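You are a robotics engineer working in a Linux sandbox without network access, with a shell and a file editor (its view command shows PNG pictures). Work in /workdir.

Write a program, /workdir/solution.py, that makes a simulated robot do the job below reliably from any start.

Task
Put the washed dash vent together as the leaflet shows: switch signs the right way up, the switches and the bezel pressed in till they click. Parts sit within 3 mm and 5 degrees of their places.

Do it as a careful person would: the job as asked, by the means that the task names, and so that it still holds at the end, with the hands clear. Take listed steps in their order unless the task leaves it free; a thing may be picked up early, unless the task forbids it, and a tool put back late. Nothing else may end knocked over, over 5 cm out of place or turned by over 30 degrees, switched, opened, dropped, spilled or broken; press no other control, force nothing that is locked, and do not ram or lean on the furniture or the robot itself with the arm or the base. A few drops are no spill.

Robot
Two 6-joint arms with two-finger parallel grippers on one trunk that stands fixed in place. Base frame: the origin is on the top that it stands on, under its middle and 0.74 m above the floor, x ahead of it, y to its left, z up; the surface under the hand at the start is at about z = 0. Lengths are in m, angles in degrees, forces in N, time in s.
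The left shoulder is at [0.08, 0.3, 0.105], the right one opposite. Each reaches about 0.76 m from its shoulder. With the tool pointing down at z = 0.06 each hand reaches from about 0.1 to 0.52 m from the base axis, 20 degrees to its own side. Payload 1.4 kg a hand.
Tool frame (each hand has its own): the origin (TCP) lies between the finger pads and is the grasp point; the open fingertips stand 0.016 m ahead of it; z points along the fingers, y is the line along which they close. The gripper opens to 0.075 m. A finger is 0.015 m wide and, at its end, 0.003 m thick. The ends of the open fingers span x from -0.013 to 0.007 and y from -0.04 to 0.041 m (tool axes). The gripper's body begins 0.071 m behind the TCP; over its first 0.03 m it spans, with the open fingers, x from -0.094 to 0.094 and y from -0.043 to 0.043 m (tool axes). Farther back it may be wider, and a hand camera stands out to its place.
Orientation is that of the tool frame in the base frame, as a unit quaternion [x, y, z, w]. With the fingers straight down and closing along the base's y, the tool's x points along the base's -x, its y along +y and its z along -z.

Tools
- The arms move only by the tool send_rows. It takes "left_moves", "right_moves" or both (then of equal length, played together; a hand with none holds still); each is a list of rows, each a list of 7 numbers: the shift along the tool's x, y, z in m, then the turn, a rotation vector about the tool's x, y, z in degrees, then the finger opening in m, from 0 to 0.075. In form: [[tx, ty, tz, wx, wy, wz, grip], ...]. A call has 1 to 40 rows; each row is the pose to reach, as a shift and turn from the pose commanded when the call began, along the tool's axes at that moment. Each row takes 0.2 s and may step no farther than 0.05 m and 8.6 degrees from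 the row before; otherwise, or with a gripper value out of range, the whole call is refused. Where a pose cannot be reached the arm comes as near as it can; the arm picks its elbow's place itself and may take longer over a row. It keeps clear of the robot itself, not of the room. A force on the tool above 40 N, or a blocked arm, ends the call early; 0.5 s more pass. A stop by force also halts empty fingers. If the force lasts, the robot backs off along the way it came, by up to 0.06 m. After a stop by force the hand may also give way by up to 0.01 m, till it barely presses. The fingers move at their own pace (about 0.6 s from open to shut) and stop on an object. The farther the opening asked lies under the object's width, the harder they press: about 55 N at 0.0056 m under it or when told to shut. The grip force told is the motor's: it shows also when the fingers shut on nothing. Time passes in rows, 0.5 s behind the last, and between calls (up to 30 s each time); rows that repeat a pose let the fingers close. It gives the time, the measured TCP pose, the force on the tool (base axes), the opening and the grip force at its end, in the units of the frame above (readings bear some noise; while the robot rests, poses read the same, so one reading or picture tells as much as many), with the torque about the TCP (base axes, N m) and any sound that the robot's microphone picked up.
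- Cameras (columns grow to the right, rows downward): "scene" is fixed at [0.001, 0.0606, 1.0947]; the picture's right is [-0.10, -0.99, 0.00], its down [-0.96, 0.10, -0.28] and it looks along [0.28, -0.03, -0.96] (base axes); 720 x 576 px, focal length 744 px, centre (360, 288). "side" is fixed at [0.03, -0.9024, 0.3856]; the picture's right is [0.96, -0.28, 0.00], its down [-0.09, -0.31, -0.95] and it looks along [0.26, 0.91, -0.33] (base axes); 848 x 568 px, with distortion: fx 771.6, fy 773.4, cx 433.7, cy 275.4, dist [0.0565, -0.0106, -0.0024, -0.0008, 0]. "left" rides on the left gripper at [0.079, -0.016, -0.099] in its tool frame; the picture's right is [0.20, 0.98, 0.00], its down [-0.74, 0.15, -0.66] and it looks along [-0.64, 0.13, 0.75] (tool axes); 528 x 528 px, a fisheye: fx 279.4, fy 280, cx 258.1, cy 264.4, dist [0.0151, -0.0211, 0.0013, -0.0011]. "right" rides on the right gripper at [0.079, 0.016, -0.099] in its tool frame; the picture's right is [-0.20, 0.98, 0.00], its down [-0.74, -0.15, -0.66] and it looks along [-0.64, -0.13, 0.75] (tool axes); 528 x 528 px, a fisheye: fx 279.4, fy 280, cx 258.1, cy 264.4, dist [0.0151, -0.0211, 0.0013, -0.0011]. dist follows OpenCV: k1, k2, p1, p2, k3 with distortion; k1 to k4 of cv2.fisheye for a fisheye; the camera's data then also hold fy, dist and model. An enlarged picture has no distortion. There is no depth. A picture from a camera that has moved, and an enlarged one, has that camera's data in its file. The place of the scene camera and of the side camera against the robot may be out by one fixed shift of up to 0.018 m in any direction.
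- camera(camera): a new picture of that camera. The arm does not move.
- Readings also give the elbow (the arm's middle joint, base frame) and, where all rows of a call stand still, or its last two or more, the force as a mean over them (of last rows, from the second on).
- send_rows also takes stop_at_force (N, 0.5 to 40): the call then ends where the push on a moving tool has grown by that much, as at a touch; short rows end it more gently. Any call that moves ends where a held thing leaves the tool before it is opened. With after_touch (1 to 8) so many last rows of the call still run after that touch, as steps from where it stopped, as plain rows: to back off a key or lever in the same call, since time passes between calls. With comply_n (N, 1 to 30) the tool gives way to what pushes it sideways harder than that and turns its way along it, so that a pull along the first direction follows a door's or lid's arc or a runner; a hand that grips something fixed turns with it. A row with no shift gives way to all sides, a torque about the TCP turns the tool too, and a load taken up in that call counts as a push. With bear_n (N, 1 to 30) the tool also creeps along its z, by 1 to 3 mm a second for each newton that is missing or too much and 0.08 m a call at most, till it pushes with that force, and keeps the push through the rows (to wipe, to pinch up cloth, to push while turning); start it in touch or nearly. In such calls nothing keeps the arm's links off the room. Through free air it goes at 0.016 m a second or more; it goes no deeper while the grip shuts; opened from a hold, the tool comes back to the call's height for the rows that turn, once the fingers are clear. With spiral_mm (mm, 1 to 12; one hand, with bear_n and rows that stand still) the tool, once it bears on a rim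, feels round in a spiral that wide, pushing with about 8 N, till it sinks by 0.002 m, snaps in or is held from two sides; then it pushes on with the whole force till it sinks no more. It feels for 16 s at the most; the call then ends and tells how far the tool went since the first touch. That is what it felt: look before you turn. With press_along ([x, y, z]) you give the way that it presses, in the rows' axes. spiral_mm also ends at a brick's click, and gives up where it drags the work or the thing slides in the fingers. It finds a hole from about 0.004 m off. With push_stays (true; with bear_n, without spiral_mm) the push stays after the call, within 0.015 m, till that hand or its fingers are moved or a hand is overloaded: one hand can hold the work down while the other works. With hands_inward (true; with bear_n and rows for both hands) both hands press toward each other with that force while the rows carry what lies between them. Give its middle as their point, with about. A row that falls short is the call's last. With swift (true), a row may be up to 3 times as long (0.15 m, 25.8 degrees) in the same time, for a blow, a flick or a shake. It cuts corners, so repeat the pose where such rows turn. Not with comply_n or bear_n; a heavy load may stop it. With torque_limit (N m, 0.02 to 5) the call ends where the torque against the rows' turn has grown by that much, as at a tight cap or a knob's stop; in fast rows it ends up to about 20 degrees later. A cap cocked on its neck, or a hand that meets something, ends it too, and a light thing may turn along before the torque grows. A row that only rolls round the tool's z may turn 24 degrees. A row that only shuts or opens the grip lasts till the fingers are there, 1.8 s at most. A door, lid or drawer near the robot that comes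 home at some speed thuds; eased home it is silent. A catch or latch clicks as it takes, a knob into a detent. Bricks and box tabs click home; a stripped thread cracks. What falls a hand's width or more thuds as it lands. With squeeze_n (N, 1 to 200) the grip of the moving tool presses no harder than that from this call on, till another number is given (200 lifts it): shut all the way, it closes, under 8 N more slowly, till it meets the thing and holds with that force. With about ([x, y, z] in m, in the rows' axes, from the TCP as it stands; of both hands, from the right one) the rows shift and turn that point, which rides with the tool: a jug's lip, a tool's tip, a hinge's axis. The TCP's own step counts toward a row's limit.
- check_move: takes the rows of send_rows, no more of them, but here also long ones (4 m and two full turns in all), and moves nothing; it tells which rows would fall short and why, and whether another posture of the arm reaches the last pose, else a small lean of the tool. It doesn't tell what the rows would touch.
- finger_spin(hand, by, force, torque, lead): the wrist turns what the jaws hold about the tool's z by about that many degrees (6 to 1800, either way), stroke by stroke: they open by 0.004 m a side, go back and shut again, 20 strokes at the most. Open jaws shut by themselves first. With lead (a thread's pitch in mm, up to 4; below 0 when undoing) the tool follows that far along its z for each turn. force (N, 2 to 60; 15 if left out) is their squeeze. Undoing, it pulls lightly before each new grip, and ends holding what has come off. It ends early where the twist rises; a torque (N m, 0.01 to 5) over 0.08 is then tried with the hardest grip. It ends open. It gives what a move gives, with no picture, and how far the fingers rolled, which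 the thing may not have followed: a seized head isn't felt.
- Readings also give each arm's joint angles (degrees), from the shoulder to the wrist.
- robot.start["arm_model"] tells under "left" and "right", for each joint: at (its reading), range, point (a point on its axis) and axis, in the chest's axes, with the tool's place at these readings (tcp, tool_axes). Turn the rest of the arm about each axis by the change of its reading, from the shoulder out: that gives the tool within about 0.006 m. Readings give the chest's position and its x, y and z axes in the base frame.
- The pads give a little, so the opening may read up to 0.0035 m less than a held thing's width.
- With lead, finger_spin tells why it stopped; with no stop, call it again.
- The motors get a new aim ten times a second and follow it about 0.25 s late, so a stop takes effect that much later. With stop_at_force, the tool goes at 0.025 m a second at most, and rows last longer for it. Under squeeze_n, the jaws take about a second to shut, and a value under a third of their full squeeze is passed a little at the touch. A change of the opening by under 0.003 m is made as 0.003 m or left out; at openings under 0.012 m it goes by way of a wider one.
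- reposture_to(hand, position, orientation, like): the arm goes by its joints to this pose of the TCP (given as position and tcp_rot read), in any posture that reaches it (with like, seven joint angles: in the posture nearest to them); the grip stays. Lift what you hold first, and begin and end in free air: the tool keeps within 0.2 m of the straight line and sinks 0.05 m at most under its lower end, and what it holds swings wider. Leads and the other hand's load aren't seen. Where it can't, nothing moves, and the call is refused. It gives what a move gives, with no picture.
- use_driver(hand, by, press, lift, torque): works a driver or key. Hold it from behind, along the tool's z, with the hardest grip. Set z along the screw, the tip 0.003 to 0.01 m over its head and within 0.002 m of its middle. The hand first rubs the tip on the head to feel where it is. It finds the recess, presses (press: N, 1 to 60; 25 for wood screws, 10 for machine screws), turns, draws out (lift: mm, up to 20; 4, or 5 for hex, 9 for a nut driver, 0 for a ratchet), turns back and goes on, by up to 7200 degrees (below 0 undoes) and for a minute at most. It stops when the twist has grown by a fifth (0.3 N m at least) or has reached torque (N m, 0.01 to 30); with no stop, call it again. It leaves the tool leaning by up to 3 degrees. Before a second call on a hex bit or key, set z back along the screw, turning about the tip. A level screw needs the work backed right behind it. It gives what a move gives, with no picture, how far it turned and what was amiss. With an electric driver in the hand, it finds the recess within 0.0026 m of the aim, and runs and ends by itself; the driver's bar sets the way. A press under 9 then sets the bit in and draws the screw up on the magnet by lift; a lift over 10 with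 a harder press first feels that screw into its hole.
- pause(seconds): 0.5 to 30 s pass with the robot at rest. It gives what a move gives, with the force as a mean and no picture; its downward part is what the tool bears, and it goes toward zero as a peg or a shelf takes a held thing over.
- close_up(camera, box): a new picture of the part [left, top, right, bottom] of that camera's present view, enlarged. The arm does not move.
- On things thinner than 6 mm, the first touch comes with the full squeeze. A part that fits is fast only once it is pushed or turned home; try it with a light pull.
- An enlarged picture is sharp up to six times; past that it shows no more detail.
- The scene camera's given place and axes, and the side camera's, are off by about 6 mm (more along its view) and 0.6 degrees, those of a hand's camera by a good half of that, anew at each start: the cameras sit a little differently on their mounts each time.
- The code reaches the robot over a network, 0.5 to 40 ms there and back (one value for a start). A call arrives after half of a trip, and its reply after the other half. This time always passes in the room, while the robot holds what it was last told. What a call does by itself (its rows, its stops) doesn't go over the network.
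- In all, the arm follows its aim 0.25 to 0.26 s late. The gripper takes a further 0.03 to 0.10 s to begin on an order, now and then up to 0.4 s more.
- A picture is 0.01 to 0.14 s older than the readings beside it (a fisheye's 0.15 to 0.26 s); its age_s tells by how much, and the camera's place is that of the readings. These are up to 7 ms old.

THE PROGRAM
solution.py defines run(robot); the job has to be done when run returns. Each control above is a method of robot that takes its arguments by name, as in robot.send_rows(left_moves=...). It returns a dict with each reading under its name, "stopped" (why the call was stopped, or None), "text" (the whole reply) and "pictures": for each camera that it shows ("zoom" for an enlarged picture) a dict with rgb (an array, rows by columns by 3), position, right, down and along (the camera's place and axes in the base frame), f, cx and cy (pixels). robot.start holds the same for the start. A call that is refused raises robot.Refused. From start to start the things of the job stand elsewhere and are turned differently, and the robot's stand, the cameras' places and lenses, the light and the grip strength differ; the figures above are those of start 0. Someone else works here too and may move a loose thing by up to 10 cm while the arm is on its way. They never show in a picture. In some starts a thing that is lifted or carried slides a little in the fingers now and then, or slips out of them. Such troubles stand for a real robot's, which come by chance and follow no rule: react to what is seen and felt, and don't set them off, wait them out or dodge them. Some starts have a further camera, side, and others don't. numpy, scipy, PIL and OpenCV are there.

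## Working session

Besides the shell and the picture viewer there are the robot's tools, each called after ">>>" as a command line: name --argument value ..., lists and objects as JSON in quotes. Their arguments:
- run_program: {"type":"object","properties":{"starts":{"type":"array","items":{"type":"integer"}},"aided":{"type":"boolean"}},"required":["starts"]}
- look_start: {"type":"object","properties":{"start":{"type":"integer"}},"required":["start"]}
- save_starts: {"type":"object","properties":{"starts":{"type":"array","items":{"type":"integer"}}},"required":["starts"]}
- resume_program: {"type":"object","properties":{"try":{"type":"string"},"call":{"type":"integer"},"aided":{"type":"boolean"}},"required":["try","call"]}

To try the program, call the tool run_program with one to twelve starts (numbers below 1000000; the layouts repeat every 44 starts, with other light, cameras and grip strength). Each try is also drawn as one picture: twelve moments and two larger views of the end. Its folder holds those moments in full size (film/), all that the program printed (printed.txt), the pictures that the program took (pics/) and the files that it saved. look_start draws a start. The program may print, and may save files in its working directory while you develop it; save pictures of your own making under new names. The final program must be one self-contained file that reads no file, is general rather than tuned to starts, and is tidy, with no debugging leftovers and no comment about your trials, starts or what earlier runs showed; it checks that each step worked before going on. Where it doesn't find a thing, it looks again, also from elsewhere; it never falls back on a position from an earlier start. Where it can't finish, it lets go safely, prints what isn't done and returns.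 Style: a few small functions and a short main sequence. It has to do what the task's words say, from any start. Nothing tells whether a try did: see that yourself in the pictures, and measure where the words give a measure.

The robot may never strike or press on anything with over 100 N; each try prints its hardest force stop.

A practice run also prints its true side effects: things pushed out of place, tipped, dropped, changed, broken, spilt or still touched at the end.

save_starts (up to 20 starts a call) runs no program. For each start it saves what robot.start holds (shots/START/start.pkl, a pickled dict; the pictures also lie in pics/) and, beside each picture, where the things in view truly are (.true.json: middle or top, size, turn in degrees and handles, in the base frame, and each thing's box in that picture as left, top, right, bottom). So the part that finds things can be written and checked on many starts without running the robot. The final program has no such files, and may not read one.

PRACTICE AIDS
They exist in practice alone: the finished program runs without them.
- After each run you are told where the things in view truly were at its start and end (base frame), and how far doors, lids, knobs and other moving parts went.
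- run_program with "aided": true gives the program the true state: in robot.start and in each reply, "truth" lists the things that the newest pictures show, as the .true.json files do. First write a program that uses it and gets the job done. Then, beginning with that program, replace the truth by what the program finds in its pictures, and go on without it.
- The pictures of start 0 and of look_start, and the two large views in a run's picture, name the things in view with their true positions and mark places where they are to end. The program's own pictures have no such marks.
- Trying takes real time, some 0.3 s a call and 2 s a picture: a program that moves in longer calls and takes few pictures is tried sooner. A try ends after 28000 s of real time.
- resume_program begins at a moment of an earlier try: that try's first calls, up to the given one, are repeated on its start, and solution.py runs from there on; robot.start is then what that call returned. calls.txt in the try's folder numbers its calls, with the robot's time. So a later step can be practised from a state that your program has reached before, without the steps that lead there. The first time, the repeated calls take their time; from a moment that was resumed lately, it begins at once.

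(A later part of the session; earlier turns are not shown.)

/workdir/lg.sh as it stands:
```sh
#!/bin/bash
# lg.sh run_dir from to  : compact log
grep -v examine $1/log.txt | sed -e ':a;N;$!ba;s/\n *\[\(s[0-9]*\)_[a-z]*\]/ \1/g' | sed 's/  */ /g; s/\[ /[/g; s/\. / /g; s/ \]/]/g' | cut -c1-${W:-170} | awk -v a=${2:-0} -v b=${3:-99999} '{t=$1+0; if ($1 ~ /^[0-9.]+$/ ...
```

>>> run_program --starts '[132,176,220,264,155,199,141,165,217,171,188,136]' --aided true

```text
start 132: the program ran to its end; ended at 249 s after 1371 calls; force stops 0; side effects: none; picture: runs/070_start132/film.png
truly, at the start (base frame, m): short vane middle [0.24, -0.245, 0.016], turned -90.0 degrees; short vane middle [0.272, -0.245, 0.016], turned -90.0 degrees; short vane middle [0.304, -0.245, 0.016], turned -90.0 degrees; short vane middle [0.336, -0.245, 0.016], turned -90.0 degrees; long vane middle [0.25, 0.305, 0.017], turned -90.0 degrees; long vane middle [0.282, 0.305, 0.017], turned -90.0 degrees; long vane middle [0.346, 0.305, 0.017], turned -90.0 degrees; long vane middle [0.41, 0.305, 0.017], turned -90.0 degrees; slider vane middle [0.045, 0.116, 0.004], turned 163.0 degrees; slider vane middle [0.512, 0.361, 0.004], turned -80.0 degrees; vent thumbwheel middle [0.184, -0.027, 0.015], turned -65.0 degrees; vent thumbwheel middle [0.125, -0.254, 0.015], turned -21.0 degrees; hazard switch middle [0.491, -0.252, 0.014], turned 159.0 degrees; demister switch middle [0.302, -0.417, 0.014], turned 41.0 degrees; lock switch middle [0.431, -0.153, 0.014], turned -171.0 degrees; vent bezel middle [0.412, 0.044, 0.009], turned -89.0 degrees
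truly, at the end (base frame, m): short vane middle [0.24, -0.245, 0.016], turned -90.0 degrees; short vane middle [0.272, -0.245, 0.016], turned -90.0 degrees; short vane middle [0.304, -0.245, 0.016], turned -90.0 degrees; short vane middle [0.336, -0.245, 0.016], turned -90.0 degrees; long vane middle [0.25, 0.305, 0.017], turned -90.0 degrees; long vane middle [0.282, 0.305, 0.017], turned -90.0 degrees; long vane middle [0.346, 0.305, 0.017], turned -90.0 degrees; long vane middle [0.41, 0.305, 0.017], turned -90.0 degrees; slider vane middle [0.045, 0.116, 0.004], turned 163.0 degrees; slider vane middle [0.512, 0.361, 0.004], turned -80.0 degrees; vent thumbwheel middle [0.27, 0.161, 0.062], turned 90.0 degrees; vent thumbwheel middle [0.27, -0.101, 0.062], turned 90.0 degrees; hazard switch middle [0.491, -0.252, 0.014], turned 159.0 degrees; demister switch middle [0.302, -0.417, 0.014], turned 41.0 degrees; lock switch middle [0.431, -0.153, 0.014], turned -171.0 degrees; vent bezel middle [0.412, 0.044, 0.009], turned -89.0 degrees
setback: the right camera doesn't make out the housing and the racks
setback: the right hand has no room at the thumbwheel
not done: bezel, slider vane, hazard switch, demister switch, short vane, lock switch, long vane

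start 176: the program ran to its end; ended at 289 s after 1735 calls; force stops 0; side effects: none; picture: runs/070_start176/film.png
truly, at the start (base frame, m): short vane middle [0.24, -0.245, 0.016], turned -90.0 degrees; short vane middle [0.272, -0.245, 0.016], turned -90.0 degrees; short vane middle [0.304, -0.245, 0.016], turned -90.0 degrees; short vane middle [0.336, -0.245, 0.016], turned -90.0 degrees; long vane middle [0.25, 0.305, 0.017], turned -90.0 degrees; long vane middle [0.282, 0.305, 0.017], turned -90.0 degrees; long vane middle [0.346, 0.305, 0.017], turned -90.0 degrees; long vane middle [0.41, 0.305, 0.017], turned -90.0 degrees; slider vane middle [0.045, 0.116, 0.004], turned 163.0 degrees; slider vane middle [0.512, 0.361, 0.004], turned -80.0 degrees; vent thumbwheel middle [0.184, -0.027, 0.015], turned -65.0 degrees; vent thumbwheel middle [0.125, -0.254, 0.015], turned -21.0 degrees; hazard switch middle [0.491, -0.252, 0.014], turned 159.0 degrees; demister switch middle [0.302, -0.417, 0.014], turned 41.0 degrees; lock switch middle [0.431, -0.153, 0.014], turned -171.0 degrees; vent bezel middle [0.412, 0.044, 0.009], turned -89.0 degrees
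truly, at the end (base frame, m): short vane middle [0.24, -0.245, 0.016], turned -90.0 degrees; short vane middle [0.272, -0.245, 0.016], turned -90.0 degrees; short vane middle [0.304, -0.245, 0.016], turned -90.0 degrees; short vane middle [0.336, -0.245, 0.016], turned -90.0 degrees; long vane middle [0.25, 0.305, 0.017], turned -90.0 degrees; long vane middle [0.282, 0.305, 0.017], turned -90.0 degrees; long vane middle [0.346, 0.305, 0.017], turned -90.0 degrees; long vane middle [0.41, 0.305, 0.017], turned -90.0 degrees; slider vane middle [0.045, 0.116, 0.004], turned 163.0 degrees; slider vane middle [0.512, 0.361, 0.004], turned -80.0 degrees; vent thumbwheel middle [0.27, 0.161, 0.062], turned 90.0 degrees; vent thumbwheel middle [0.27, -0.101, 0.062], turned 91.0 degrees; hazard switch middle [0.491, -0.252, 0.014], turned 159.0 degrees; demister switch middle [0.302, -0.417, 0.014], turned 41.0 degrees; lock switch middle [0.431, -0.153, 0.014], turned -171.0 degrees; vent bezel middle [0.412, 0.044, 0.009], turned -89.0 degrees
setback: the right camera doesn't make out the housing and the racks
setback: the right hand doesn't get to the thumbwheel
setback: the right hand doesn't get to the thumbwheel
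not done: bezel, slider vane, hazard switch, demister switch, short vane, lock switch, long vane

start 220: the program ran to its end; ended at 198 s after 815 calls; force stops 0; side effects: none; picture: runs/070_start220/film.png
truly, at the start (base frame, m): short vane middle [0.24, -0.245, 0.016], turned -90.0 degrees; short vane middle [0.272, -0.245, 0.016], turned -90.0 degrees; short vane middle [0.304, -0.245, 0.016], turned -90.0 degrees; short vane middle [0.336, -0.245, 0.016], turned -90.0 degrees; long vane middle [0.25, 0.305, 0.017], turned -90.0 degrees; long vane middle [0.282, 0.305, 0.017], turned -90.0 degrees; long vane middle [0.346, 0.305, 0.017], turned -90.0 degrees; long vane middle [0.41, 0.305, 0.017], turned -90.0 degrees; slider vane middle [0.045, 0.116, 0.004], turned 163.0 degrees; slider vane middle [0.512, 0.361, 0.004], turned -80.0 degrees; vent thumbwheel middle [0.184, -0.027, 0.015], turned -65.0 degrees; vent thumbwheel middle [0.125, -0.254, 0.015], turned -21.0 degrees; hazard switch middle [0.491, -0.252, 0.014], turned 159.0 degrees; demister switch middle [0.302, -0.417, 0.014], turned 41.0 degrees; lock switch middle [0.431, -0.153, 0.014], turned -171.0 degrees; vent bezel middle [0.412, 0.044, 0.009], turned -89.0 degrees
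truly, at the end (base frame, m): short vane middle [0.24, -0.245, 0.016], turned -90.0 degrees; short vane middle [0.272, -0.245, 0.016], turned -90.0 degrees; short vane middle [0.304, -0.245, 0.016], turned -90.0 degrees; short vane middle [0.336, -0.245, 0.016], turned -90.0 degrees; long vane middle [0.25, 0.305, 0.017], turned -90.0 degrees; long vane middle [0.282, 0.305, 0.017], turned -90.0 degrees; long vane middle [0.346, 0.305, 0.017], turned -90.0 degrees; long vane middle [0.41, 0.305, 0.017], turned -90.0 degrees; slider vane middle [0.045, 0.116, 0.004], turned 163.0 degrees; slider vane middle [0.512, 0.361, 0.004], turned -80.0 degrees; vent thumbwheel middle [0.27, 0.161, 0.062], turned 90.0 degrees; vent thumbwheel middle [0.27, -0.101, 0.062], turned 89.0 degrees; hazard switch middle [0.491, -0.252, 0.014], turned 159.0 degrees; demister switch middle [0.302, -0.417, 0.014], turned 41.0 degrees; lock switch middle [0.431, -0.153, 0.014], turned -171.0 degrees; vent bezel middle [0.412, 0.044, 0.009], turned -89.0 degrees
not done: bezel, slider vane, hazard switch, demister switch, short vane, lock switch, long vane

start 264: the program ran to its end; ended at 210 s after 1028 calls; force stops 0; side effects: none; picture: runs/070_start264/film.png
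truly, at the start (base frame, m): short vane middle [0.24, -0.245, 0.016], turned -90.0 degrees; short vane middle [0.272, -0.245, 0.016], turned -90.0 degrees; short vane middle [0.304, -0.245, 0.016], turned -90.0 degrees; short vane middle [0.336, -0.245, 0.016], turned -90.0 degrees; long vane middle [0.25, 0.305, 0.017], turned -90.0 degrees; long vane middle [0.282, 0.305, 0.017], turned -90.0 degrees; long vane middle [0.346, 0.305, 0.017], turned -90.0 degrees; long vane middle [0.41, 0.305, 0.017], turned -90.0 degrees; slider vane middle [0.045, 0.116, 0.004], turned 163.0 degrees; slider vane middle [0.512, 0.361, 0.004], turned -80.0 degrees; vent thumbwheel middle [0.184, -0.027, 0.015], turned -65.0 degrees; vent thumbwheel middle [0.125, -0.254, 0.015], turned -21.0 degrees; hazard switch middle [0.491, -0.252, 0.014], turned 159.0 degrees; demister switch middle [0.302, -0.417, 0.014], turned 41.0 degrees; lock switch middle [0.431, -0.153, 0.014], turned -171.0 degrees; vent bezel middle [0.412, 0.044, 0.009], turned -89.0 degrees
truly, at the end (base frame, m): short vane middle [0.24, -0.245, 0.016], turned -90.0 degrees; short vane middle [0.272, -0.245, 0.016], turned -90.0 degrees; short vane middle [0.304, -0.245, 0.016], turned -90.0 degrees; short vane middle [0.336, -0.245, 0.016], turned -90.0 degrees; long vane middle [0.25, 0.305, 0.017], turned -90.0 degrees; long vane middle [0.282, 0.305, 0.017], turned -90.0 degrees; long vane middle [0.346, 0.305, 0.017], turned -90.0 degrees; long vane middle [0.41, 0.305, 0.017], turned -90.0 degrees; slider vane middle [0.045, 0.116, 0.004], turned 163.0 degrees; slider vane middle [0.512, 0.361, 0.004], turned -80.0 degrees; vent thumbwheel middle [0.27, 0.161, 0.062], turned 90.0 degrees; vent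 thumbwheel middle [0.27, -0.101, 0.062], turned -90.0 degrees; hazard switch middle [0.491, -0.252, 0.014], turned 159.0 degrees; demister switch middle [0.302, -0.417, 0.014], turned 41.0 degrees; lock switch middle [0.431, -0.153, 0.014], turned -171.0 degrees; vent bezel middle [0.412, 0.044, 0.009], turned -89.0 degrees
setback: the right camera doesn't make out the housing and the racks
not done: bezel, slider vane, hazard switch, demister switch, short vane, lock switch, long vane

start 155: the program ran to its end; ended at 177 s after 940 calls; force stops 0; side effects: none; picture: runs/070_start155/film.png
truly, at the start (base frame, m): short vane middle [0.24, -0.345, 0.016], turned -90.0 degrees; short vane middle [0.272, -0.345, 0.016], turned -90.0 degrees; short vane middle [0.304, -0.345, 0.016], turned -90.0 degrees; short vane middle [0.336, -0.345, 0.016], turned -90.0 degrees; long vane middle [0.25, 0.205, 0.017], turned -90.0 degrees; long vane middle [0.282, 0.205, 0.017], turned -90.0 degrees; long vane middle [0.346, 0.205, 0.017], turned -90.0 degrees; long vane middle [0.41, 0.205, 0.017], turned -90.0 degrees; slider vane middle [0.509, 0.13, 0.004], turned -95.0 degrees; slider vane middle [0.253, 0.289, 0.004], turned 165.0 degrees; vent thumbwheel middle [0.126, -0.248, 0.015], turned 85.0 degrees; vent thumbwheel middle [0.135, -0.196, 0.015], turned 109.0 degrees; hazard switch middle [0.55, -0.362, 0.014], turned 121.0 degrees; demister switch middle [0.64, -0.381, 0.014], turned 103.0 degrees; lock switch middle [0.477, -0.288, 0.014], turned -21.0 degrees; vent bezel middle [0.427, -0.097, 0.009], turned -93.0 degrees
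truly, at the end (base frame, m): short vane middle [0.24, -0.345, 0.016], turned -90.0 degrees; short vane middle [0.272, -0.345, 0.016], turned -90.0 degrees; short vane middle [0.304, -0.345, 0.016], turned -90.0 degrees; short vane middle [0.336, -0.345, 0.016], turned -90.0 degrees; long vane middle [0.25, 0.205, 0.017], turned -90.0 degrees; long vane middle [0.282, 0.205, 0.017], turned -90.0 degrees; long vane middle [0.346, 0.205, 0.017], turned -90.0 degrees; long vane middle [0.41, 0.205, 0.017], turned -90.0 degrees; slider vane middle [0.509, 0.13, 0.004], turned -95.0 degrees; slider vane middle [0.253, 0.289, 0.004], turned 165.0 degrees; vent thumbwheel middle [0.27, 0.062, 0.062], turned 90.0 degrees; vent thumbwheel middle [0.27, -0.201, 0.062], turned 91.0 degrees; hazard switch middle [0.55, -0.362, 0.014], turned 121.0 degrees; demister switch middle [0.64, -0.381, 0.014], turned 103.0 degrees; lock switch middle [0.477, -0.288, 0.014], turned -21.0 degrees; vent bezel middle [0.427, -0.097, 0.009], turned -93.0 degrees
not done: bezel, slider vane, hazard switch, demister switch, short vane, lock switch, long vane

start 199: the program ran to its end; ended at 172 s after 764 calls; force stops 0; side effects: none; picture: runs/070_start199/film.png
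truly, at the start (base frame, m): short vane middle [0.24, -0.345, 0.016], turned -90.0 degrees; short vane middle [0.272, -0.345, 0.016], turned -90.0 degrees; short vane middle [0.304, -0.345, 0.016], turned -90.0 degrees; short vane middle [0.336, -0.345, 0.016], turned -90.0 degrees; long vane middle [0.25, 0.205, 0.017], turned -90.0 degrees; long vane middle [0.282, 0.205, 0.017], turned -90.0 degrees; long vane middle [0.346, 0.205, 0.017], turned -90.0 degrees; long vane middle [0.41, 0.205, 0.017], turned -90.0 degrees; slider vane middle [0.509, 0.13, 0.004], turned -95.0 degrees; slider vane middle [0.253, 0.289, 0.004], turned 165.0 degrees; vent thumbwheel middle [0.126, -0.248, 0.015], turned 85.0 degrees; vent thumbwheel middle [0.135, -0.196, 0.015], turned 109.0 degrees; hazard switch middle [0.55, -0.362, 0.014], turned 121.0 degrees; demister switch middle [0.64, -0.381, 0.014], turned 103.0 degrees; lock switch middle [0.477, -0.288, 0.014], turned -21.0 degrees; vent bezel middle [0.427, -0.097, 0.009], turned -93.0 degrees
truly, at the end (base frame, m): short vane middle [0.24, -0.345, 0.016], turned -90.0 degrees; short vane middle [0.272, -0.345, 0.016], turned -90.0 degrees; short vane middle [0.304, -0.345, 0.016], turned -90.0 degrees; short vane middle [0.336, -0.345, 0.016], turned -90.0 degrees; long vane middle [0.25, 0.205, 0.017], turned -90.0 degrees; long vane middle [0.282, 0.205, 0.017], turned -90.0 degrees; long vane middle [0.346, 0.205, 0.017], turned -90.0 degrees; long vane middle [0.41, 0.205, 0.017], turned -90.0 degrees; slider vane middle [0.509, 0.13, 0.004], turned -95.0 degrees; slider vane middle [0.253, 0.289, 0.004], turned 165.0 degrees; vent thumbwheel middle [0.27, 0.062, 0.062], turned 90.0 degrees; vent thumbwheel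 middle [0.27, -0.201, 0.062], turned 90.0 degrees; hazard switch middle [0.55, -0.362, 0.014], turned 121.0 degrees; demister switch middle [0.64, -0.381, 0.014], turned 103.0 degrees; lock switch middle [0.477, -0.288, 0.014], turned -21.0 degrees; vent bezel middle [0.427, -0.097, 0.009], turned -93.0 degrees
not done: bezel, slider vane, hazard switch, demister switch, short vane, lock switch, long vane

start 141: the program ran to its end; ended at 195 s after 1047 calls; force stops 0; side effects: none; picture: runs/070_start141/film.png
truly, at the start (base frame, m): short vane middle [0.24, -0.245, 0.016], turned -90.0 degrees; short vane middle [0.272, -0.245, 0.016], turned -90.0 degrees; short vane middle [0.304, -0.245, 0.016], turned -90.0 degrees; short vane middle [0.336, -0.245, 0.016], turned -90.0 degrees; long vane middle [0.25, 0.305, 0.017], turned -90.0 degrees; long vane middle [0.282, 0.305, 0.017], turned -90.0 degrees; long vane middle [0.346, 0.305, 0.017], turned -90.0 degrees; long vane middle [0.41, 0.305, 0.017], turned -90.0 degrees; slider vane middle [0.369, 0.196, 0.004], turned -30.0 degrees; slider vane middle [0.378, 0.305, 0.02], turned -90.0 degrees; vent thumbwheel middle [0.078, -0.052, 0.015], turned -19.0 degrees; vent thumbwheel middle [0.143, 0.102, 0.015], turned -7.0 degrees; hazard switch middle [0.435, -0.245, 0.016], turned -90.0 degrees; demister switch middle [0.477, -0.271, 0.014], turned -148.0 degrees; lock switch middle [0.535, -0.233, 0.014], turned 115.0 degrees; vent bezel middle [0.446, -0.012, 0.009], turned -94.0 degrees
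truly, at the end (base frame, m): short vane middle [0.24, -0.245, 0.016], turned -90.0 degrees; short vane middle [0.272, -0.245, 0.016], turned -90.0 degrees; short vane middle [0.304, -0.245, 0.016], turned -90.0 degrees; short vane middle [0.336, -0.245, 0.016], turned -90.0 degrees; long vane middle [0.25, 0.305, 0.017], turned -90.0 degrees; long vane middle [0.282, 0.305, 0.017], turned -90.0 degrees; long vane middle [0.346, 0.305, 0.017], turned -90.0 degrees; long vane middle [0.41, 0.305, 0.017], turned -90.0 degrees; slider vane middle [0.369, 0.196, 0.004], turned -30.0 degrees; slider vane middle [0.378, 0.305, 0.02], turned -90.0 degrees; vent thumbwheel middle [0.27, 0.161, 0.062], turned -90.0 degrees; vent thumbwheel middle [0.27, -0.1, 0.062], turned 90.0 degrees; hazard switch middle [0.435, -0.245, 0.016], turned -90.0 degrees; demister switch middle [0.477, -0.271, 0.014], turned -148.0 degrees; lock switch middle [0.535, -0.233, 0.014], turned 115.0 degrees; vent bezel middle [0.446, -0.012, 0.009], turned -94.0 degrees
not done: bezel, slider vane, hazard switch, demister switch, short vane, lock switch, long vane

start 165: the program ran to its end; ended at 221 s after 1097 calls; force stops 1, the hardest at 40 N; side effects: none; picture: runs/070_start165/film.png
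truly, at the start (base frame, m): short vane middle [0.24, -0.245, 0.016], turned -90.0 degrees; short vane middle [0.272, -0.245, 0.016], turned -90.0 degrees; short vane middle [0.304, -0.245, 0.016], turned -90.0 degrees; short vane middle [0.336, -0.245, 0.016], turned -90.0 degrees; long vane middle [0.25, 0.305, 0.017], turned -90.0 degrees; long vane middle [0.282, 0.305, 0.017], turned -90.0 degrees; long vane middle [0.346, 0.305, 0.017], turned -90.0 degrees; long vane middle [0.41, 0.305, 0.017], turned -90.0 degrees; slider vane middle [0.184, 0.026, 0.004], turned 69.0 degrees; slider vane middle [0.515, 0.299, 0.004], turned -143.0 degrees; vent thumbwheel middle [0.339, -0.386, 0.015], turned -26.0 degrees; vent thumbwheel middle [0.131, -0.214, 0.015], turned 40.0 degrees; hazard switch middle [0.435, -0.245, 0.016], turned -90.0 degrees; demister switch middle [0.582, -0.264, 0.014], turned 168.0 degrees; lock switch middle [0.511, -0.087, 0.014], turned 26.0 degrees; vent bezel middle [0.416, 0.05, 0.009], turned -88.0 degrees
truly, at the end (base frame, m): short vane middle [0.24, -0.246, 0.016], turned -90.0 degrees; short vane middle [0.272, -0.245, 0.016], turned -90.0 degrees; short vane middle [0.304, -0.245, 0.016], turned -90.0 degrees; short vane middle [0.336, -0.245, 0.016], turned -90.0 degrees; long vane middle [0.25, 0.305, 0.017], turned -90.0 degrees; long vane middle [0.282, 0.305, 0.017], turned -90.0 degrees; long vane middle [0.346, 0.305, 0.017], turned -90.0 degrees; long vane middle [0.41, 0.305, 0.017], turned -90.0 degrees; slider vane middle [0.184, 0.026, 0.004], turned 69.0 degrees; slider vane middle [0.515, 0.299, 0.004], turned -143.0 degrees; vent thumbwheel middle [0.27, -0.101, 0.062], turned -90.0 degrees; vent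 thumbwheel middle [0.27, 0.161, 0.062], turned -89.0 degrees; hazard switch middle [0.435, -0.245, 0.016], turned -90.0 degrees; demister switch middle [0.582, -0.264, 0.014], turned 168.0 degrees; lock switch middle [0.511, -0.087, 0.014], turned 26.0 degrees; vent bezel middle [0.416, 0.05, 0.009], turned -88.0 degrees
setback: the right hand missed the thumbwheel
not done: bezel, slider vane, hazard switch, demister switch, short vane, lock switch, long vane

start 217: the program ran to its end; ended at 194 s after 416 calls; force stops 0; side effects: none; picture: runs/070_start217/film.png
truly, at the start (base frame, m): short vane middle [0.19, -0.445, 0.016], turned -90.0 degrees; short vane middle [0.222, -0.445, 0.016], turned -90.0 degrees; short vane middle [0.254, -0.445, 0.016], turned -90.0 degrees; short vane middle [0.286, -0.445, 0.016], turned -90.0 degrees; long vane middle [0.2, 0.105, 0.017], turned -90.0 degrees; long vane middle [0.232, 0.105, 0.017], turned -90.0 degrees; long vane middle [0.296, 0.105, 0.017], turned -90.0 degrees; long vane middle [0.36, 0.105, 0.017], turned -90.0 degrees; slider vane middle [0.298, 0.191, 0.004], turned -22.0 degrees; slider vane middle [0.413, 0.06, 0.004], turned 84.0 degrees; vent thumbwheel middle [0.129, -0.387, 0.015], turned -12.0 degrees; vent thumbwheel middle [0.547, -0.466, 0.015], turned -166.0 degrees; hazard switch middle [0.51, -0.368, 0.014], turned -51.0 degrees; demister switch middle [0.497, -0.424, 0.014], turned -118.0 degrees; lock switch middle [0.323, -0.343, 0.014], turned 42.0 degrees; vent bezel middle [0.395, -0.157, 0.009], turned 87.0 degrees
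truly, at the end (base frame, m): short vane middle [0.19, -0.445, 0.016], turned -90.0 degrees; short vane middle [0.221, -0.444, 0.016], turned -90.0 degrees; short vane middle [0.254, -0.445, 0.016], turned -90.0 degrees; short vane middle [0.286, -0.445, 0.016], turned -90.0 degrees; long vane middle [0.2, 0.105, 0.017], turned -90.0 degrees; long vane middle [0.232, 0.105, 0.017], turned -90.0 degrees; long vane middle [0.296, 0.105, 0.017], turned -90.0 degrees; long vane middle [0.36, 0.105, 0.017], turned -90.0 degrees; slider vane middle [0.298, 0.191, 0.004], turned -22.0 degrees; slider vane middle [0.413, 0.06, 0.004], turned 84.0 degrees; vent thumbwheel middle [0.22, -0.038, 0.062], turned -90.0 degrees; vent thumbwheel middle [0.22, -0.302, 0.062], turned -90.0 degrees; hazard switch middle [0.51, -0.368, 0.014], turned -51.0 degrees; demister switch middle [0.497, -0.424, 0.014], turned -118.0 degrees; lock switch middle [0.323, -0.343, 0.014], turned 42.0 degrees; vent bezel middle [0.395, -0.157, 0.009], turned 87.0 degrees
not done: bezel, slider vane, hazard switch, demister switch, short vane, lock switch, long vane

start 171: the program ran to its end; ended at 150 s after 698 calls; force stops 0; side effects: none; picture: runs/070_start171/film.png
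truly, at the start (base frame, m): short vane middle [0.24, -0.245, 0.016], turned -90.0 degrees; short vane middle [0.272, -0.245, 0.016], turned -90.0 degrees; short vane middle [0.304, -0.245, 0.016], turned -90.0 degrees; short vane middle [0.336, -0.245, 0.016], turned -90.0 degrees; long vane middle [0.25, 0.305, 0.017], turned -90.0 degrees; long vane middle [0.282, 0.305, 0.017], turned -90.0 degrees; long vane middle [0.346, 0.305, 0.017], turned -90.0 degrees; long vane middle [0.41, 0.305, 0.017], turned -90.0 degrees; slider vane middle [0.493, 0.381, 0.004], turned -115.0 degrees; slider vane middle [0.377, 0.007, 0.004], turned 75.0 degrees; vent thumbwheel middle [0.1, -0.075, 0.015], turned 90.0 degrees; vent thumbwheel middle [0.39, -0.379, 0.015], turned 173.0 degrees; hazard switch middle [0.501, -0.243, 0.014], turned -34.0 degrees; demister switch middle [0.564, -0.33, 0.014], turned 34.0 degrees; lock switch middle [0.487, -0.175, 0.014], turned -38.0 degrees; vent bezel middle [0.48, 0.012, 0.009], turned 89.0 degrees
truly, at the end (base frame, m): short vane middle [0.24, -0.245, 0.016], turned -90.0 degrees; short vane middle [0.272, -0.245, 0.016], turned -90.0 degrees; short vane middle [0.304, -0.245, 0.016], turned -90.0 degrees; short vane middle [0.336, -0.245, 0.016], turned -90.0 degrees; long vane middle [0.25, 0.305, 0.017], turned -90.0 degrees; long vane middle [0.282, 0.305, 0.017], turned -90.0 degrees; long vane middle [0.346, 0.305, 0.017], turned -90.0 degrees; long vane middle [0.41, 0.305, 0.017], turned -90.0 degrees; slider vane middle [0.493, 0.381, 0.004], turned -115.0 degrees; slider vane middle [0.377, 0.007, 0.004], turned 75.0 degrees; vent thumbwheel middle [0.27, 0.161, 0.062], turned 90.0 degrees; vent thumbwheel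 middle [0.27, -0.101, 0.062], turned 90.0 degrees; hazard switch middle [0.501, -0.243, 0.014], turned -34.0 degrees; demister switch middle [0.564, -0.33, 0.014], turned 34.0 degrees; lock switch middle [0.487, -0.175, 0.014], turned -38.0 degrees; vent bezel middle [0.48, 0.012, 0.009], turned 89.0 degrees
not done: bezel, slider vane, hazard switch, demister switch, short vane, lock switch, long vane

start 188: the program ran to its end; ended at 129 s after 228 calls; force stops 0; side effects: none; picture: runs/070_start188/film.png
truly, at the start (base frame, m): short vane middle [0.24, -0.145, 0.016], turned -90.0 degrees; short vane middle [0.272, -0.145, 0.016], turned -90.0 degrees; short vane middle [0.304, -0.145, 0.016], turned -90.0 degrees; short vane middle [0.336, -0.145, 0.016], turned -90.0 degrees; long vane middle [0.25, 0.405, 0.017], turned -90.0 degrees; long vane middle [0.282, 0.405, 0.017], turned -90.0 degrees; long vane middle [0.346, 0.405, 0.017], turned -90.0 degrees; long vane middle [0.41, 0.405, 0.017], turned -90.0 degrees; slider vane middle [0.14, 0.459, 0.004], turned 63.0 degrees; slider vane middle [0.526, 0.221, 0.004], turned 89.0 degrees; vent thumbwheel middle [0.203, 0.053, 0.015], turned 161.0 degrees; vent thumbwheel middle [0.34, 0.027, 0.015], turned 0.0 degrees; hazard switch middle [0.503, -0.117, 0.014], turned 2.0 degrees; demister switch middle [0.427, -0.242, 0.014], turned -74.0 degrees; lock switch middle [0.42, -0.033, 0.014], turned -48.0 degrees; vent bezel middle [0.438, 0.163, 0.009], turned -83.0 degrees
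truly, at the end (base frame, m): short vane middle [0.24, -0.145, 0.016], turned -90.0 degrees; short vane middle [0.272, -0.145, 0.016], turned -90.0 degrees; short vane middle [0.304, -0.145, 0.016], turned -90.0 degrees; short vane middle [0.336, -0.145, 0.016], turned -90.0 degrees; long vane middle [0.25, 0.405, 0.017], turned -90.0 degrees; long vane middle [0.282, 0.405, 0.017], turned -90.0 degrees; long vane middle [0.346, 0.405, 0.017], turned -90.0 degrees; long vane middle [0.41, 0.405, 0.017], turned -90.0 degrees; slider vane middle [0.14, 0.459, 0.004], turned 63.0 degrees; slider vane middle [0.526, 0.221, 0.004], turned 89.0 degrees; vent thumbwheel middle [0.27, 0.26, 0.062], turned -90.0 degrees; vent thumbwheel middle [0.27, 0.0, 0.062], turned 90.0 degrees; hazard switch middle [0.503, -0.117, 0.014], turned 2.0 degrees; demister switch middle [0.427, -0.242, 0.014], turned -74.0 degrees; lock switch middle [0.42, -0.033, 0.014], turned -48.0 degrees; vent bezel middle [0.438, 0.163, 0.009], turned -83.0 degrees
not done: bezel, slider vane, hazard switch, demister switch, short vane, lock switch, long vane

start 136: the program ran to its end; ended at 164 s after 545 calls; force stops 0; side effects: none; picture: runs/070_start136/film.png
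truly, at the start (base frame, m): short vane middle [0.24, -0.245, 0.016], turned -90.0 degrees; short vane middle [0.272, -0.245, 0.016], turned -90.0 degrees; short vane middle [0.304, -0.245, 0.016], turned -90.0 degrees; short vane middle [0.336, -0.245, 0.016], turned -90.0 degrees; long vane middle [0.25, 0.305, 0.017], turned -90.0 degrees; long vane middle [0.282, 0.305, 0.017], turned -90.0 degrees; long vane middle [0.346, 0.305, 0.017], turned -90.0 degrees; long vane middle [0.41, 0.305, 0.017], turned -90.0 degrees; slider vane middle [0.339, 0.446, 0.004], turned -140.0 degrees; slider vane middle [0.067, 0.131, 0.004], turned -96.0 degrees; vent thumbwheel middle [0.502, -0.224, 0.015], turned 176.0 degrees; vent thumbwheel middle [0.122, -0.196, 0.015], turned -155.0 degrees; hazard switch middle [0.601, -0.209, 0.014], turned -20.0 degrees; demister switch middle [0.435, -0.297, 0.016], turned -90.0 degrees; lock switch middle [0.511, -0.127, 0.014], turned -178.0 degrees; vent bezel middle [0.424, 0.054, 0.009], turned -88.0 degrees
truly, at the end (base frame, m): short vane middle [0.24, -0.245, 0.016], turned -90.0 degrees; short vane middle [0.272, -0.245, 0.016], turned -90.0 degrees; short vane middle [0.304, -0.245, 0.016], turned -90.0 degrees; short vane middle [0.336, -0.245, 0.016], turned -90.0 degrees; long vane middle [0.25, 0.305, 0.017], turned -90.0 degrees; long vane middle [0.282, 0.305, 0.017], turned -90.0 degrees; long vane middle [0.346, 0.305, 0.017], turned -90.0 degrees; long vane middle [0.41, 0.305, 0.017], turned -90.0 degrees; slider vane middle [0.339, 0.446, 0.004], turned -140.0 degrees; slider vane middle [0.067, 0.131, 0.004], turned -96.0 degrees; vent thumbwheel middle [0.27, 0.161, 0.062], turned -89.0 degrees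; vent thumbwheel middle [0.27, -0.102, 0.062], turned 90.0 degrees; hazard switch middle [0.601, -0.209, 0.014], turned -20.0 degrees; demister switch middle [0.435, -0.297, 0.016], turned -90.0 degrees; lock switch middle [0.511, -0.127, 0.014], turned -178.0 degrees; vent bezel middle [0.424, 0.054, 0.009], turned -88.0 degrees
not done: bezel, slider vane, hazard switch, demister switch, short vane, lock switch, long vane
```

```bash
cd /workdir; cp bak/final_069.py solution.py; for s in 132 176; do echo == $s; W=190 ./lg.sh runs/070_start$s 0 400 | grep -v "register\|aim off\|  hold\|inspect" | sed -n '/done thumbwheel/,$p' | head -48; done
```

```text
== 132
 111.2 done thumbwheel [0 131.] real 190
 111.2 state 525
 115.3 locate left 0.89 0.87 500 [-0.9 0.1 -0.9 0.1 -0 -0.1]
 115.3 sight any 0.72 0.68 first 0.69 0.64
 115.3 sight thumbwheel 0.72 0.68 179 [-0.2 0.2 0.8 0.2 4.2 0.2] TRUE [-145 -284 15.] err [-0.1 0.7 0.7] tilt 0/2 yaw -21 s010
 127.9 pick thumbwheel right [-145.1 -283.3 15.7] width 9.0 tool z [-3.2 -2.9 -9] (-12, 0)
 141.3 locate wider 0.47 0.50
 141.3 SETBACK Setback("the right camera doesn't make out the housing and the racks") [('pick', 1730), ('come_to', 1714), ('visit', 1413), ('locate', 1456)]
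 155.6 pick thumbwheel right [-145.1 -283.3 15.7] width 9.0 tool z [-1.9 -5.4 -8.2] (-12, 20)
 169.5 locate right 0.84 0.78 500 [1 1.3 0.2 0 0.2 -0]
 169.5 sight thumbwheel 0.80 0.69 161 [-0 -0.6 1.7 0.3 0.8 -0] TRUE [-145 -284 15.] err [-0.1 0.1 1.6] tilt 0/3 yaw -21 s011
 171.3 reach [2.9 1.7 0.7 0.1 0.5 -0.3] lag [-0.6 1.6 0.2 -1.6 -1.3 -0.8] short [-0.7 0.6 -0.8 -0.6 -0.3 0.2]
 172.2 reach [-0.4 -0 -0.7 0 0.2 -0.1] lag [-1.1 1.1 -0.6 -1.8 -0.4 0.1] short [-0.1 -0.5 0.4 -0.2 0 -0.2]
 172.2 sight thumbwheel 0.68 0.66 176 [-1.3 -0.1 1.3 0.2 0.9 -0] TRUE [-145 -284 15.] err [-1.4 -0 1.2] tilt 0/4 yaw -21 s012
 172.2 SETBACK Setback('the right hand has no room at the thumbwheel') [('advance', 1943), ('pick', 1730), ('come_to', 1720), ('stance', 1666)]
 183.7 pick thumbwheel left [-146.4 -284 16.2] width 9.0 tool z [-1.6 -7 -7] (12, 20)
 202.7 locate left 0.93 0.91 247 [-0.2 -0.6 0.3 -0 -0.1 0.1]
 202.7 sight thumbwheel 0.74 0.69 171 [0.8 0.2 0.6 -0.5 -0.6 0.2] TRUE [-145 -284 15.] err [-0.6 0.2 0.5] tilt 0/3 yaw -21 s013
 204.8 reach [-11.1 -3.8 -3.8 0.2 -1.1 0.3] lag [-1.3 1.3 3 -1.9 0.3 -1.4] short [-0.3 0.3 2 -0.9 -0 -0.4]
 206.0 reach [-4.8 -2.5 -0.6 0.2 -0.6 0.3] lag [-0.9 1 2.9 -1.6 0.2 -0.8] short [-0.3 -0.1 0.7 0.3 0.3 0]
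 206.9 reach [-3.3 -3.4 -0.9 0.4 -0.2 0.2] lag [-0.9 -0 2.8 -0.2 0.8 -0] short [-0.5 0.1 0.6 -0.7 0.4 -0.1]
 206.9 sight thumbwheel 0.72 0.66 171 [0.6 -1.6 0.2 0.3 0.3 -0.4] TRUE [-145 -284 15.] err [-0 -1.5 0.1] tilt 0/4 yaw -21 s014
 208.7 reach [-10.6 -4.6 -3 0.3 -0.9 0.3] lag [-1.5 1.2 3.2 -2.6 -0.6 -1.3] short [-0.5 0.2 2.2 -1.6 0.4 -0.3]
 209.8 reach [-5.3 -4.2 -0.8 0.4 -0.6 0.3] lag [-1.5 0.7 2.8 -1.9 1.1 -0.8] short [-0.5 0.2 0.6 0.3 0.5 -0.2]
 210.5 short None [78.4 37.6 83.5 13.8 72.5 -2] [77.8 38.1 85.4 14.3 72.8 -2.2]
 210.5 reach [-4.6 -3.5 -0.1 0.2 -0.6 0.3] lag [0 0 0 0 0 0.] short [-1 0.2 0.6 0.4 0.1 -0.3]
 211.4 closed 8.0 of 9.0
 214.1 hold wider 0.68 0.58 111 first 0.64 0.55
 214.1 hold 0.64 0.55 110 [0.9 -0.2 -1.7 -0.1 -1 -0.4] op 8.0 TRUE [-148 -283 61.] err [-0.2 0.9 -0.8] tilt 13/12 yaw -2 s015
 214.1 seat thumbwheel left [0 -131 83.] tool z [5.3 -0 -8.5]
 219.2 locate left 0.86 0.84 500 [1.8 -0.7 -1.6 0.3 0.1 -0]
 219.2 hold 0.88 0.86 112 [0.2 -0.1 -0.4 -0.3 0.4 0.2] op 8.0 TRUE [-5 -131 103.] err [-0.9 0.3 -0.1] tilt 18/2 yaw 89 s016
 220.7 reach [2.6 2 4 -0.8 0.5 0.4] lag [-0.5 -1.6 0.7 -1.6 1.2 0.8] short [0.6 -0.6 -0.3 -0.6 0.2 -0.2]
 221.7 reach [0.8 0.2 1 -0.3 0.2 0] lag [0.6 -1.9 -0.3 -2.2 0.5 -0.5] short [-0.1 -0.3 0.4 -0.6 0.2 -0.2]
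 227.9 hold 0.91 0.88 111 [-0 -0 -0.1 -0 0.1 0] op 8.0 TRUE [1 -130 87.] err [-1.1 -0.1 0.8] tilt 16/0 yaw 90 s017
 229.9 hold 0.83 0.73 109 [0 -0 -0.1 -0.2 0.1 0] op 8.0 TRUE [2 -130 76.] err [-1.8 -0.6 0.6] tilt 16/0 yaw 90 s018
 232.0 hold 0.82 0.76 71 [0.1 -0 -0.1 0.8 0.1 0] op 8.0 TRUE [2 -131 70.] err [-1.5 0 1.2] tilt 16/0 yaw 90 s019
 239.1 locate left 0.89 0.88 500 [-0.7 -1.3 -0.6 0.1 -0.2 0.1]
 239.1 done thumbwheel [0 -131.] real 393
 239.1 state 1369
== 176
 115.5 done thumbwheel [0 131.] real 192
 115.5 state 462
 119.6 locate left 0.84 0.81 500 [-0.1 -1 -1.3 0.2 -0.1 0.1]
 119.6 sight any 0.81 0.77 first 0.81 0.76
 119.6 sight thumbwheel 0.81 0.76 184 [0 0.3 -0.1 0.1 -0.5 0.1] TRUE [-145 -284 15.] err [0 0.7 -0.2] tilt 0/1 yaw -21 s010
 132.2 pick thumbwheel right [-145 -283.3 14.8] width 9.0 tool z [-3.4 -3.8 -8.6] (-12, 0)
 146.0 locate wider 0.52 0.52
 146.0 SETBACK Setback("the right camera doesn't make out the housing and the racks") [('pick', 1730), ('come_to', 1714), ('visit', 1413), ('locate', 1456)]
 159.8 plan thumbwheel cost 20.8 first 20.2
 159.8 pick thumbwheel right [-145 -283.3 14.8] width 9.0 tool z [-2.1 -1.4 -9.7] (-12, 20)
 177.1 locate right 0.81 0.71 340 [0.9 -5.2 -0.9 0.1 0.6 0.3]
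 177.1 sight thumbwheel 0.74 0.68 178 [4 -0.7 0.2 -0 0.6 -0] TRUE [-145 -284 15.] err [4.1 0 0.2] tilt 0/2 yaw -21 s011
 178.8 short None [45.5 -18.5 137.4 77.9 85.1 -47.3] [45.5 -18 140.6 74.3 84.4 -47.8]
 178.8 reach [2.5 1.5 -11.5 -0.2 0.7 0.4] lag [0 0 0 0 0 0.] short [0.8 0.1 3.6 -7 -1.2 -0.2]
 179.6 short None [45.5 -18.5 137.4 77.9 85.2 -47.3] [46.1 -18.3 140.6 74.3 84.4 -47.6]
 179.6 reach [2.6 1.5 -11.5 -0.2 0.7 0.4] lag [0 0 0 0 0 0.] short [0.8 0.1 3.6 -7 -1.2 -0.2]
 180.3 short None [45.5 -18.5 137.4 77.9 85.2 -47.3] [46.1 -18.2 140.6 74.3 84.4 -47.6]
 180.3 reach [2.6 1.5 -11.5 -0.2 0.7 0.4] lag [0 0 0 0 0 0.] short [0.8 0.1 3.6 -7 -1.2 -0.2]
 180.3 sight thumbwheel 0.68 0.60 164 [0.3 0.1 0.5 -0.2 -0.2 -0.4] TRUE [-145 -284 15.] err [4.4 0.1 0.4] tilt 0/1 yaw -21 s012
 181.3 short None [45.5 -18.5 137.4 77.9 85.1 -47.3] [46.1 -15.9 143.7 69.4 84.5 -46.7]
 181.3 reach [5.2 5.8 -28.8 -0.1 0.6 0] lag [0 0 0 0 0 0.] short [0.7 3 8.3 -18 -1.1 0.6]
 182.1 short None [45.5 -18.5 137.4 77.9 85.1 -47.3] [46 -15.9 143.7 69.4 84.5 -46.7]
 182.1 reach [5.2 5.8 -28.8 -0.1 0.6 0] lag [0 0 0 0 0 0.] short [0.7 3 8.3 -18 -1.1 0.6]
 182.8 short None [45.5 -18.5 137.5 77.9 85.2 -47.3] [46 -15.9 143.7 69.4 84.5 -46.7]
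 182.8 reach [5.3 5.7 -28.7 -0.1 0.6 0] lag [0 0 0 0 0 0.] short [0.7 3 8.2 -17.9 -1.1 0.6]
 182.8 SETBACK Setback("the right hand doesn't get to the thumbwheel") [('install', 1973), ('advance', 1943), ('pick', 1730), ('come_to', 1723)]
 191.7 pick thumbwheel right [-140.6 -283.9 15.4] width 9.0 tool z [-0.2 -6.2 -7.9] (0, 20)
 206.0 locate right 0.83 0.79 500 [0.6 5.1 1.8 -0.5 0.5 -0.1]
 206.0 sight thumbwheel 0.82 0.71 133 [-3.8 1 0.8 0.3 0.6 0.3] TRUE [-145 -284 15.] err [0.6 1.1 0.7] tilt 0/2 yaw -21 s013
 207.8 reach [3 2.3 1.7 -0.5 1 -0.5] lag [0.3 0.5 0.3 -1.8 1.7 0.3] short [-0.6 -0.5 -0.7 -0.7 0.6 0.2]
 208.7 reach [0.1 0.8 0.1 -0.3 -0.3 -0.2] lag [-0.5 -0.5 -1 -1.6 1.9 0.7] short [0.3 0.5 -0 0.2 0.6 0.4]
 208.7 sight thumbwheel 0.80 0.72 141 [-0.1 0.2 1 0 0.8 -0.1] TRUE [-145 -284 15.] err [0.5 1.3 0.9] tilt 0/3 yaw -21 s014
 210.4 short None [67.6 8 135.2 75.4 100.3 -21] [67.5 9.3 136.8 71.4 100.3 -20.7]
 210.4 reach [9.5 1.5 -7.1 -0.5 1.8 -0.8] lag [0 0 0 0 0 0.] short [-0.3 0.9 1.4 -7.8 0.1 0.8]
 211.1 short None [67.6 8 135.2 75.4 100.3 -21] [67.3 9.3 136.8 71.4 100.4 -20.3]
 211.1 reach [9.5 1.5 -7.1 -0.5 1.8 -0.8] lag [0 0 0 0 0 0.] short [-0.3 0.9 1.4 -7.8 0.1 0.8]
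 211.8 short None [67.6 8 135.2 75.4 100.3 -21] [67.3 9.3 136.8 71.4 100.4 -20.3]
 211.8 reach [9.4 1.5 -7.1 -0.5 1.8 -0.8] lag [0 0 0 0 0 0.] short [-0.3 0.9 1.4 -7.8 0.1 0.8]
 211.8 SETBACK Setback("the right hand doesn't get to the thumbwheel") [('install', 1973), ('advance', 1943), ('pick', 1730), ('come_to', 1723)]
 223.3 plan thumbwheel cost 21.7 first 20.2
 223.3 pick thumbwheel left [-144.5 -282.7 15.9] width 9.0 tool z [-3.2 -5.9 -7.4] (22, 20)
 243.5 locate left 0.75 0.43 304 [-1 0.9 -0.4 0.2 -0.1 0.2]
 243.5 sight any 0.67 0.63 first 0.66 0.63
 243.5 sight thumbwheel 0.66 0.63 183 [2.5 -1.4 0.4 -0.3 0.2 0.2] TRUE [-145 -284 15.] err [3 -0.1 0.3] tilt 0/3 yaw -21 s015
 246.2 reach [-0.2 0.3 -1.8 0.1 0.2 -0.4] lag [1 0.9 1.4 -2.2 1.2 -0.2] short [0.1 -0.1 0.4 -1.2 0.2 -0.3]
 246.2 sight thumbwheel 0.76 0.70 180 [-1 0.3 0.6 0.1 0.1 0.2] TRUE [-145 -284 15.] err [2 0.2 0.4] tilt 0/3 yaw -21 s016
 248.0 reach [-2 1.1 -1.5 0.2 -0.4 0.1] lag [1.2 1 1 -0.5 1.7 0.8] short [0.4 0 -0 0.5 0.7 0.2]
 248.9 reach [0.5 2.3 -1.6 -0.3 0.3 -0.2] lag [0.9 -0 0.4 -0.4 0.7 0.5] short [0.4 -0.1 0.4 -1.4 -0.8 0.2]
```

```bash
cd /workdir && W=230 ./lg.sh runs/070_start165 0 400 | grep -n -B14 -A8 "missed the" | cut -c1-230 | head -50; grep -n "CALL" runs/070_start165/log.txt | cut -c1-260
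```

```text
61- 151.8 locate right 0.94 0.85 137 [2.3 0.7 0.5 -0 0.3 0.1]
62- 151.8 sight any 0.79 0.67 first 0.79 0.67
63- 151.8 sight thumbwheel 0.79 0.67 169 [-0.6 -0.2 1.8 -0.7 0.1 0.4] TRUE [69 -416 15.] err [-0.1 -0.8 1.7] tilt 0/0 yaw -26 s014
64- 151.8 pick thumbwheel right [68.9 -416.8 16.7] width 9.0 tool z [-0 -0 -10.] (0, 0)
65- 156.4 locate right 0.96 0.92 210 [-0.1 -0.4 -0 0.2 0 -0]
66- 156.4 sight thumbwheel 0.78 0.75 176 [0.6 0.4 0.7 -0.1 -0.5 -0.3] TRUE [69 -416 15.] err [0.5 -0.4 0.6] tilt 0/0 yaw -26 s015
67- 158.2 reach [-1.1 0.8 1.7 0.5 0.3 0.1] lag [1.7 -0.1 1.4 -1.2 1.6 1.4] short [0.7 -1.1 0.4 -0.2 0.6 0.5]
68- 159.1 reach [-0.7 -2 3.7 0.7 -0 -0] lag [1.5 -1.5 0.7 -0 1.1 1.3] short [-0.1 -0.5 -0.7 0.4 -0.3 0.1]
69- 160.1 reach [-1.1 -0 0.6 -0 0.2 0.3] lag [0.6 -1.3 -1.2 1 0.1 0.4] short [0.8 0.2 -0.2 0.4 0.4 0.1]
70- 160.1 sight thumbwheel 0.67 0.64 179 [-1.1 -1.2 -0.6 0.1 0.2 -0.1] TRUE [69 -416 15.] err [-0.7 -1.6 -0.7] tilt 0/0 yaw -26 s016
71- 161.9 reach [0.3 0.5 1.4 0 -0.1 0.1] lag [-0.9 0.6 0.8 -0.4 -0.4 -1.2] short [-0.1 -0.4 -0.2 0.6 -0.3 -0.2]
72- 162.6 CALL 825 {} stopped in row 1 (right hand): the force on the tool passed its limit at 40 N (the readings are from after the stop); the commanded pose is now the measured one | right joints allow a turn about the tool's z 
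73- 162.6 short stopped in row 1 (right hand): the force on the tool passed its limit at 40 N (the readings are from after the stop); the commanded pose is now the measured one [-25.8 5.2 119.3 52.6 92.5 92.1] [-26 5.8 120.6 52 92
74- 162.6 closed 17.9 of 9.0
75: 163.3 SETBACK Setback('the right hand missed the thumbwheel') [('install', 1973), ('advance', 1943), ('pick', 1731), ('close_on', 1681)]
76- 170.6 locate right 0.88 0.81 316 [0.5 -0.2 -0.8 -0.1 0 0.1]
77- 170.6 sight any 0.69 0.63 first 0.67 0.62
78- 170.6 sight thumbwheel 0.67 0.62 178 [8.2 6 -0 0.4 -0.7 -1.4] TRUE [77 -411 15.] err [-0.4 -0.6 -0.1] tilt 28/1 yaw -27 s017
79- 170.6 pick thumbwheel right [76.6 -411.6 14.9] width 9.0 tool z [-0.1 -0.2 -10] (0, 0)
80- 177.4 locate right 0.86 0.84 500 [1 0.9 0.3 -0.3 -0.1 0.3]
81- 177.4 sight thumbwheel 0.80 0.77 174 [-0.7 0.2 0.9 -0.1 0.8 0.3] TRUE [77 -411 15.] err [-1.1 -0.4 0.8] tilt 28/0 yaw -27 s018
82- 179.2 reach [1.6 3.2 3.9 -0.8 0.8 0.2] lag [-0.9 0.2 0.2 -1.1 -1.9 -1.6] short [-0.1 -0.8 -0.8 -0 -1 -0.5]
83- 180.1 reach [-0.4 2.7 4.3 -0.8 0.3 -0.3] lag [-0.8 -1.6 -1.6 0.2 -1.7 -1.1] short [-0.6 -0.6 -0.6 0.2 0.2 0.3]
126: 162.6    CALL 825 {} stopped in row 1 (right hand): the force on the tool passed its limit at 40 N (the readings are from after the stop); the commanded pose is now the measured one | right joints allow a turn about the tool's z of: [20.0, -220.0] / stops
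```

```bash
cd /workdir && for s in 132:141 176:146; do r=runs/070_start${s%:*}; grep -n " ${s#*:}\.[0-9] s camera" $r/calls.txt | head -2; done; grep -n "SETBACK" runs/070_start264/log.txt | cut -c1-120; ls runs/070_start132/pics | grep -v zoom | grep png | tr '\n' ' '; echo; ls runs/070_start176/pics | grep -v zoom | grep png | tr '\n' ' '; sed -n 1,60p src/c_parts.py | grep -n "PINCH\|def fingers\|def hand" ; grep -n "^PINCH\|^WHEEL" -A2 src/*.py | cut -c1-220
```

```text
792:792 141.3 s camera
764:764 146.0 s camera
85: 142.2 SETBACK Setback("the right camera doesn't make out the housing and the racks") [('pick', 1730), ('come_to', 17
000_left.png 000_right.png 000_scene.png 000_side.png 005_left.png 007_left.png 013_right.png 015_right.png 018_scene.png 037_right.png 1094_right.png 1362_left.png 1378_left.png 1394_left.png 506_left.png 523_left.png 539_left.png 543_left.png 811_right.png 
000_left.png 000_right.png 000_scene.png 000_side.png 005_left.png 008_left.png 014_right.png 016_right.png 019_scene.png 038_right.png 1085_right.png 1413_right.png 1731_left.png 1744_left.png 1762_left.png 441_left.png 459_left.png 478_left.png 481_left.png 784_right.png src/c_parts.py:77:WHEEL = Shape(drum(24, (14.9, 7.4), (14.1, 9)), drum(12, (2.4, 18.4)), spacing=0.8)
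src/c_parts.py-78-HAZARD = switch([(8.3, 0), (-7.35, 9.5)], [(2.95, 0), (-4.8, 5.1)])
src/c_parts.py-79-DEMISTER = switch([(7.4, 5.85), (-2.45, 9.4), (-2.45, 4.45), (2.9, 4.45), (2.9, 2.45), (-2.45, 2.45), (-2.45, 1), (2.9, 1)],
--
src/c_parts.py:88:PINCH = 11.0    # parts are gripped this far ahead of the TCP, 5 mm short of the fingertips
src/c_parts.py-89-
src/c_parts.py-90-
```

```bash
cd /workdir && python3 - <<'E'
import cv2,numpy as np
a=[cv2.imread(f) for f in ('runs/070_start132/pics/811_right.png','runs/070_start176/pics/784_right.png','runs/070_start176/pics/1085_right.png')]
cv2.imwrite('v/a.png',np.hstack(a))
E
```

```text
(no output)
```

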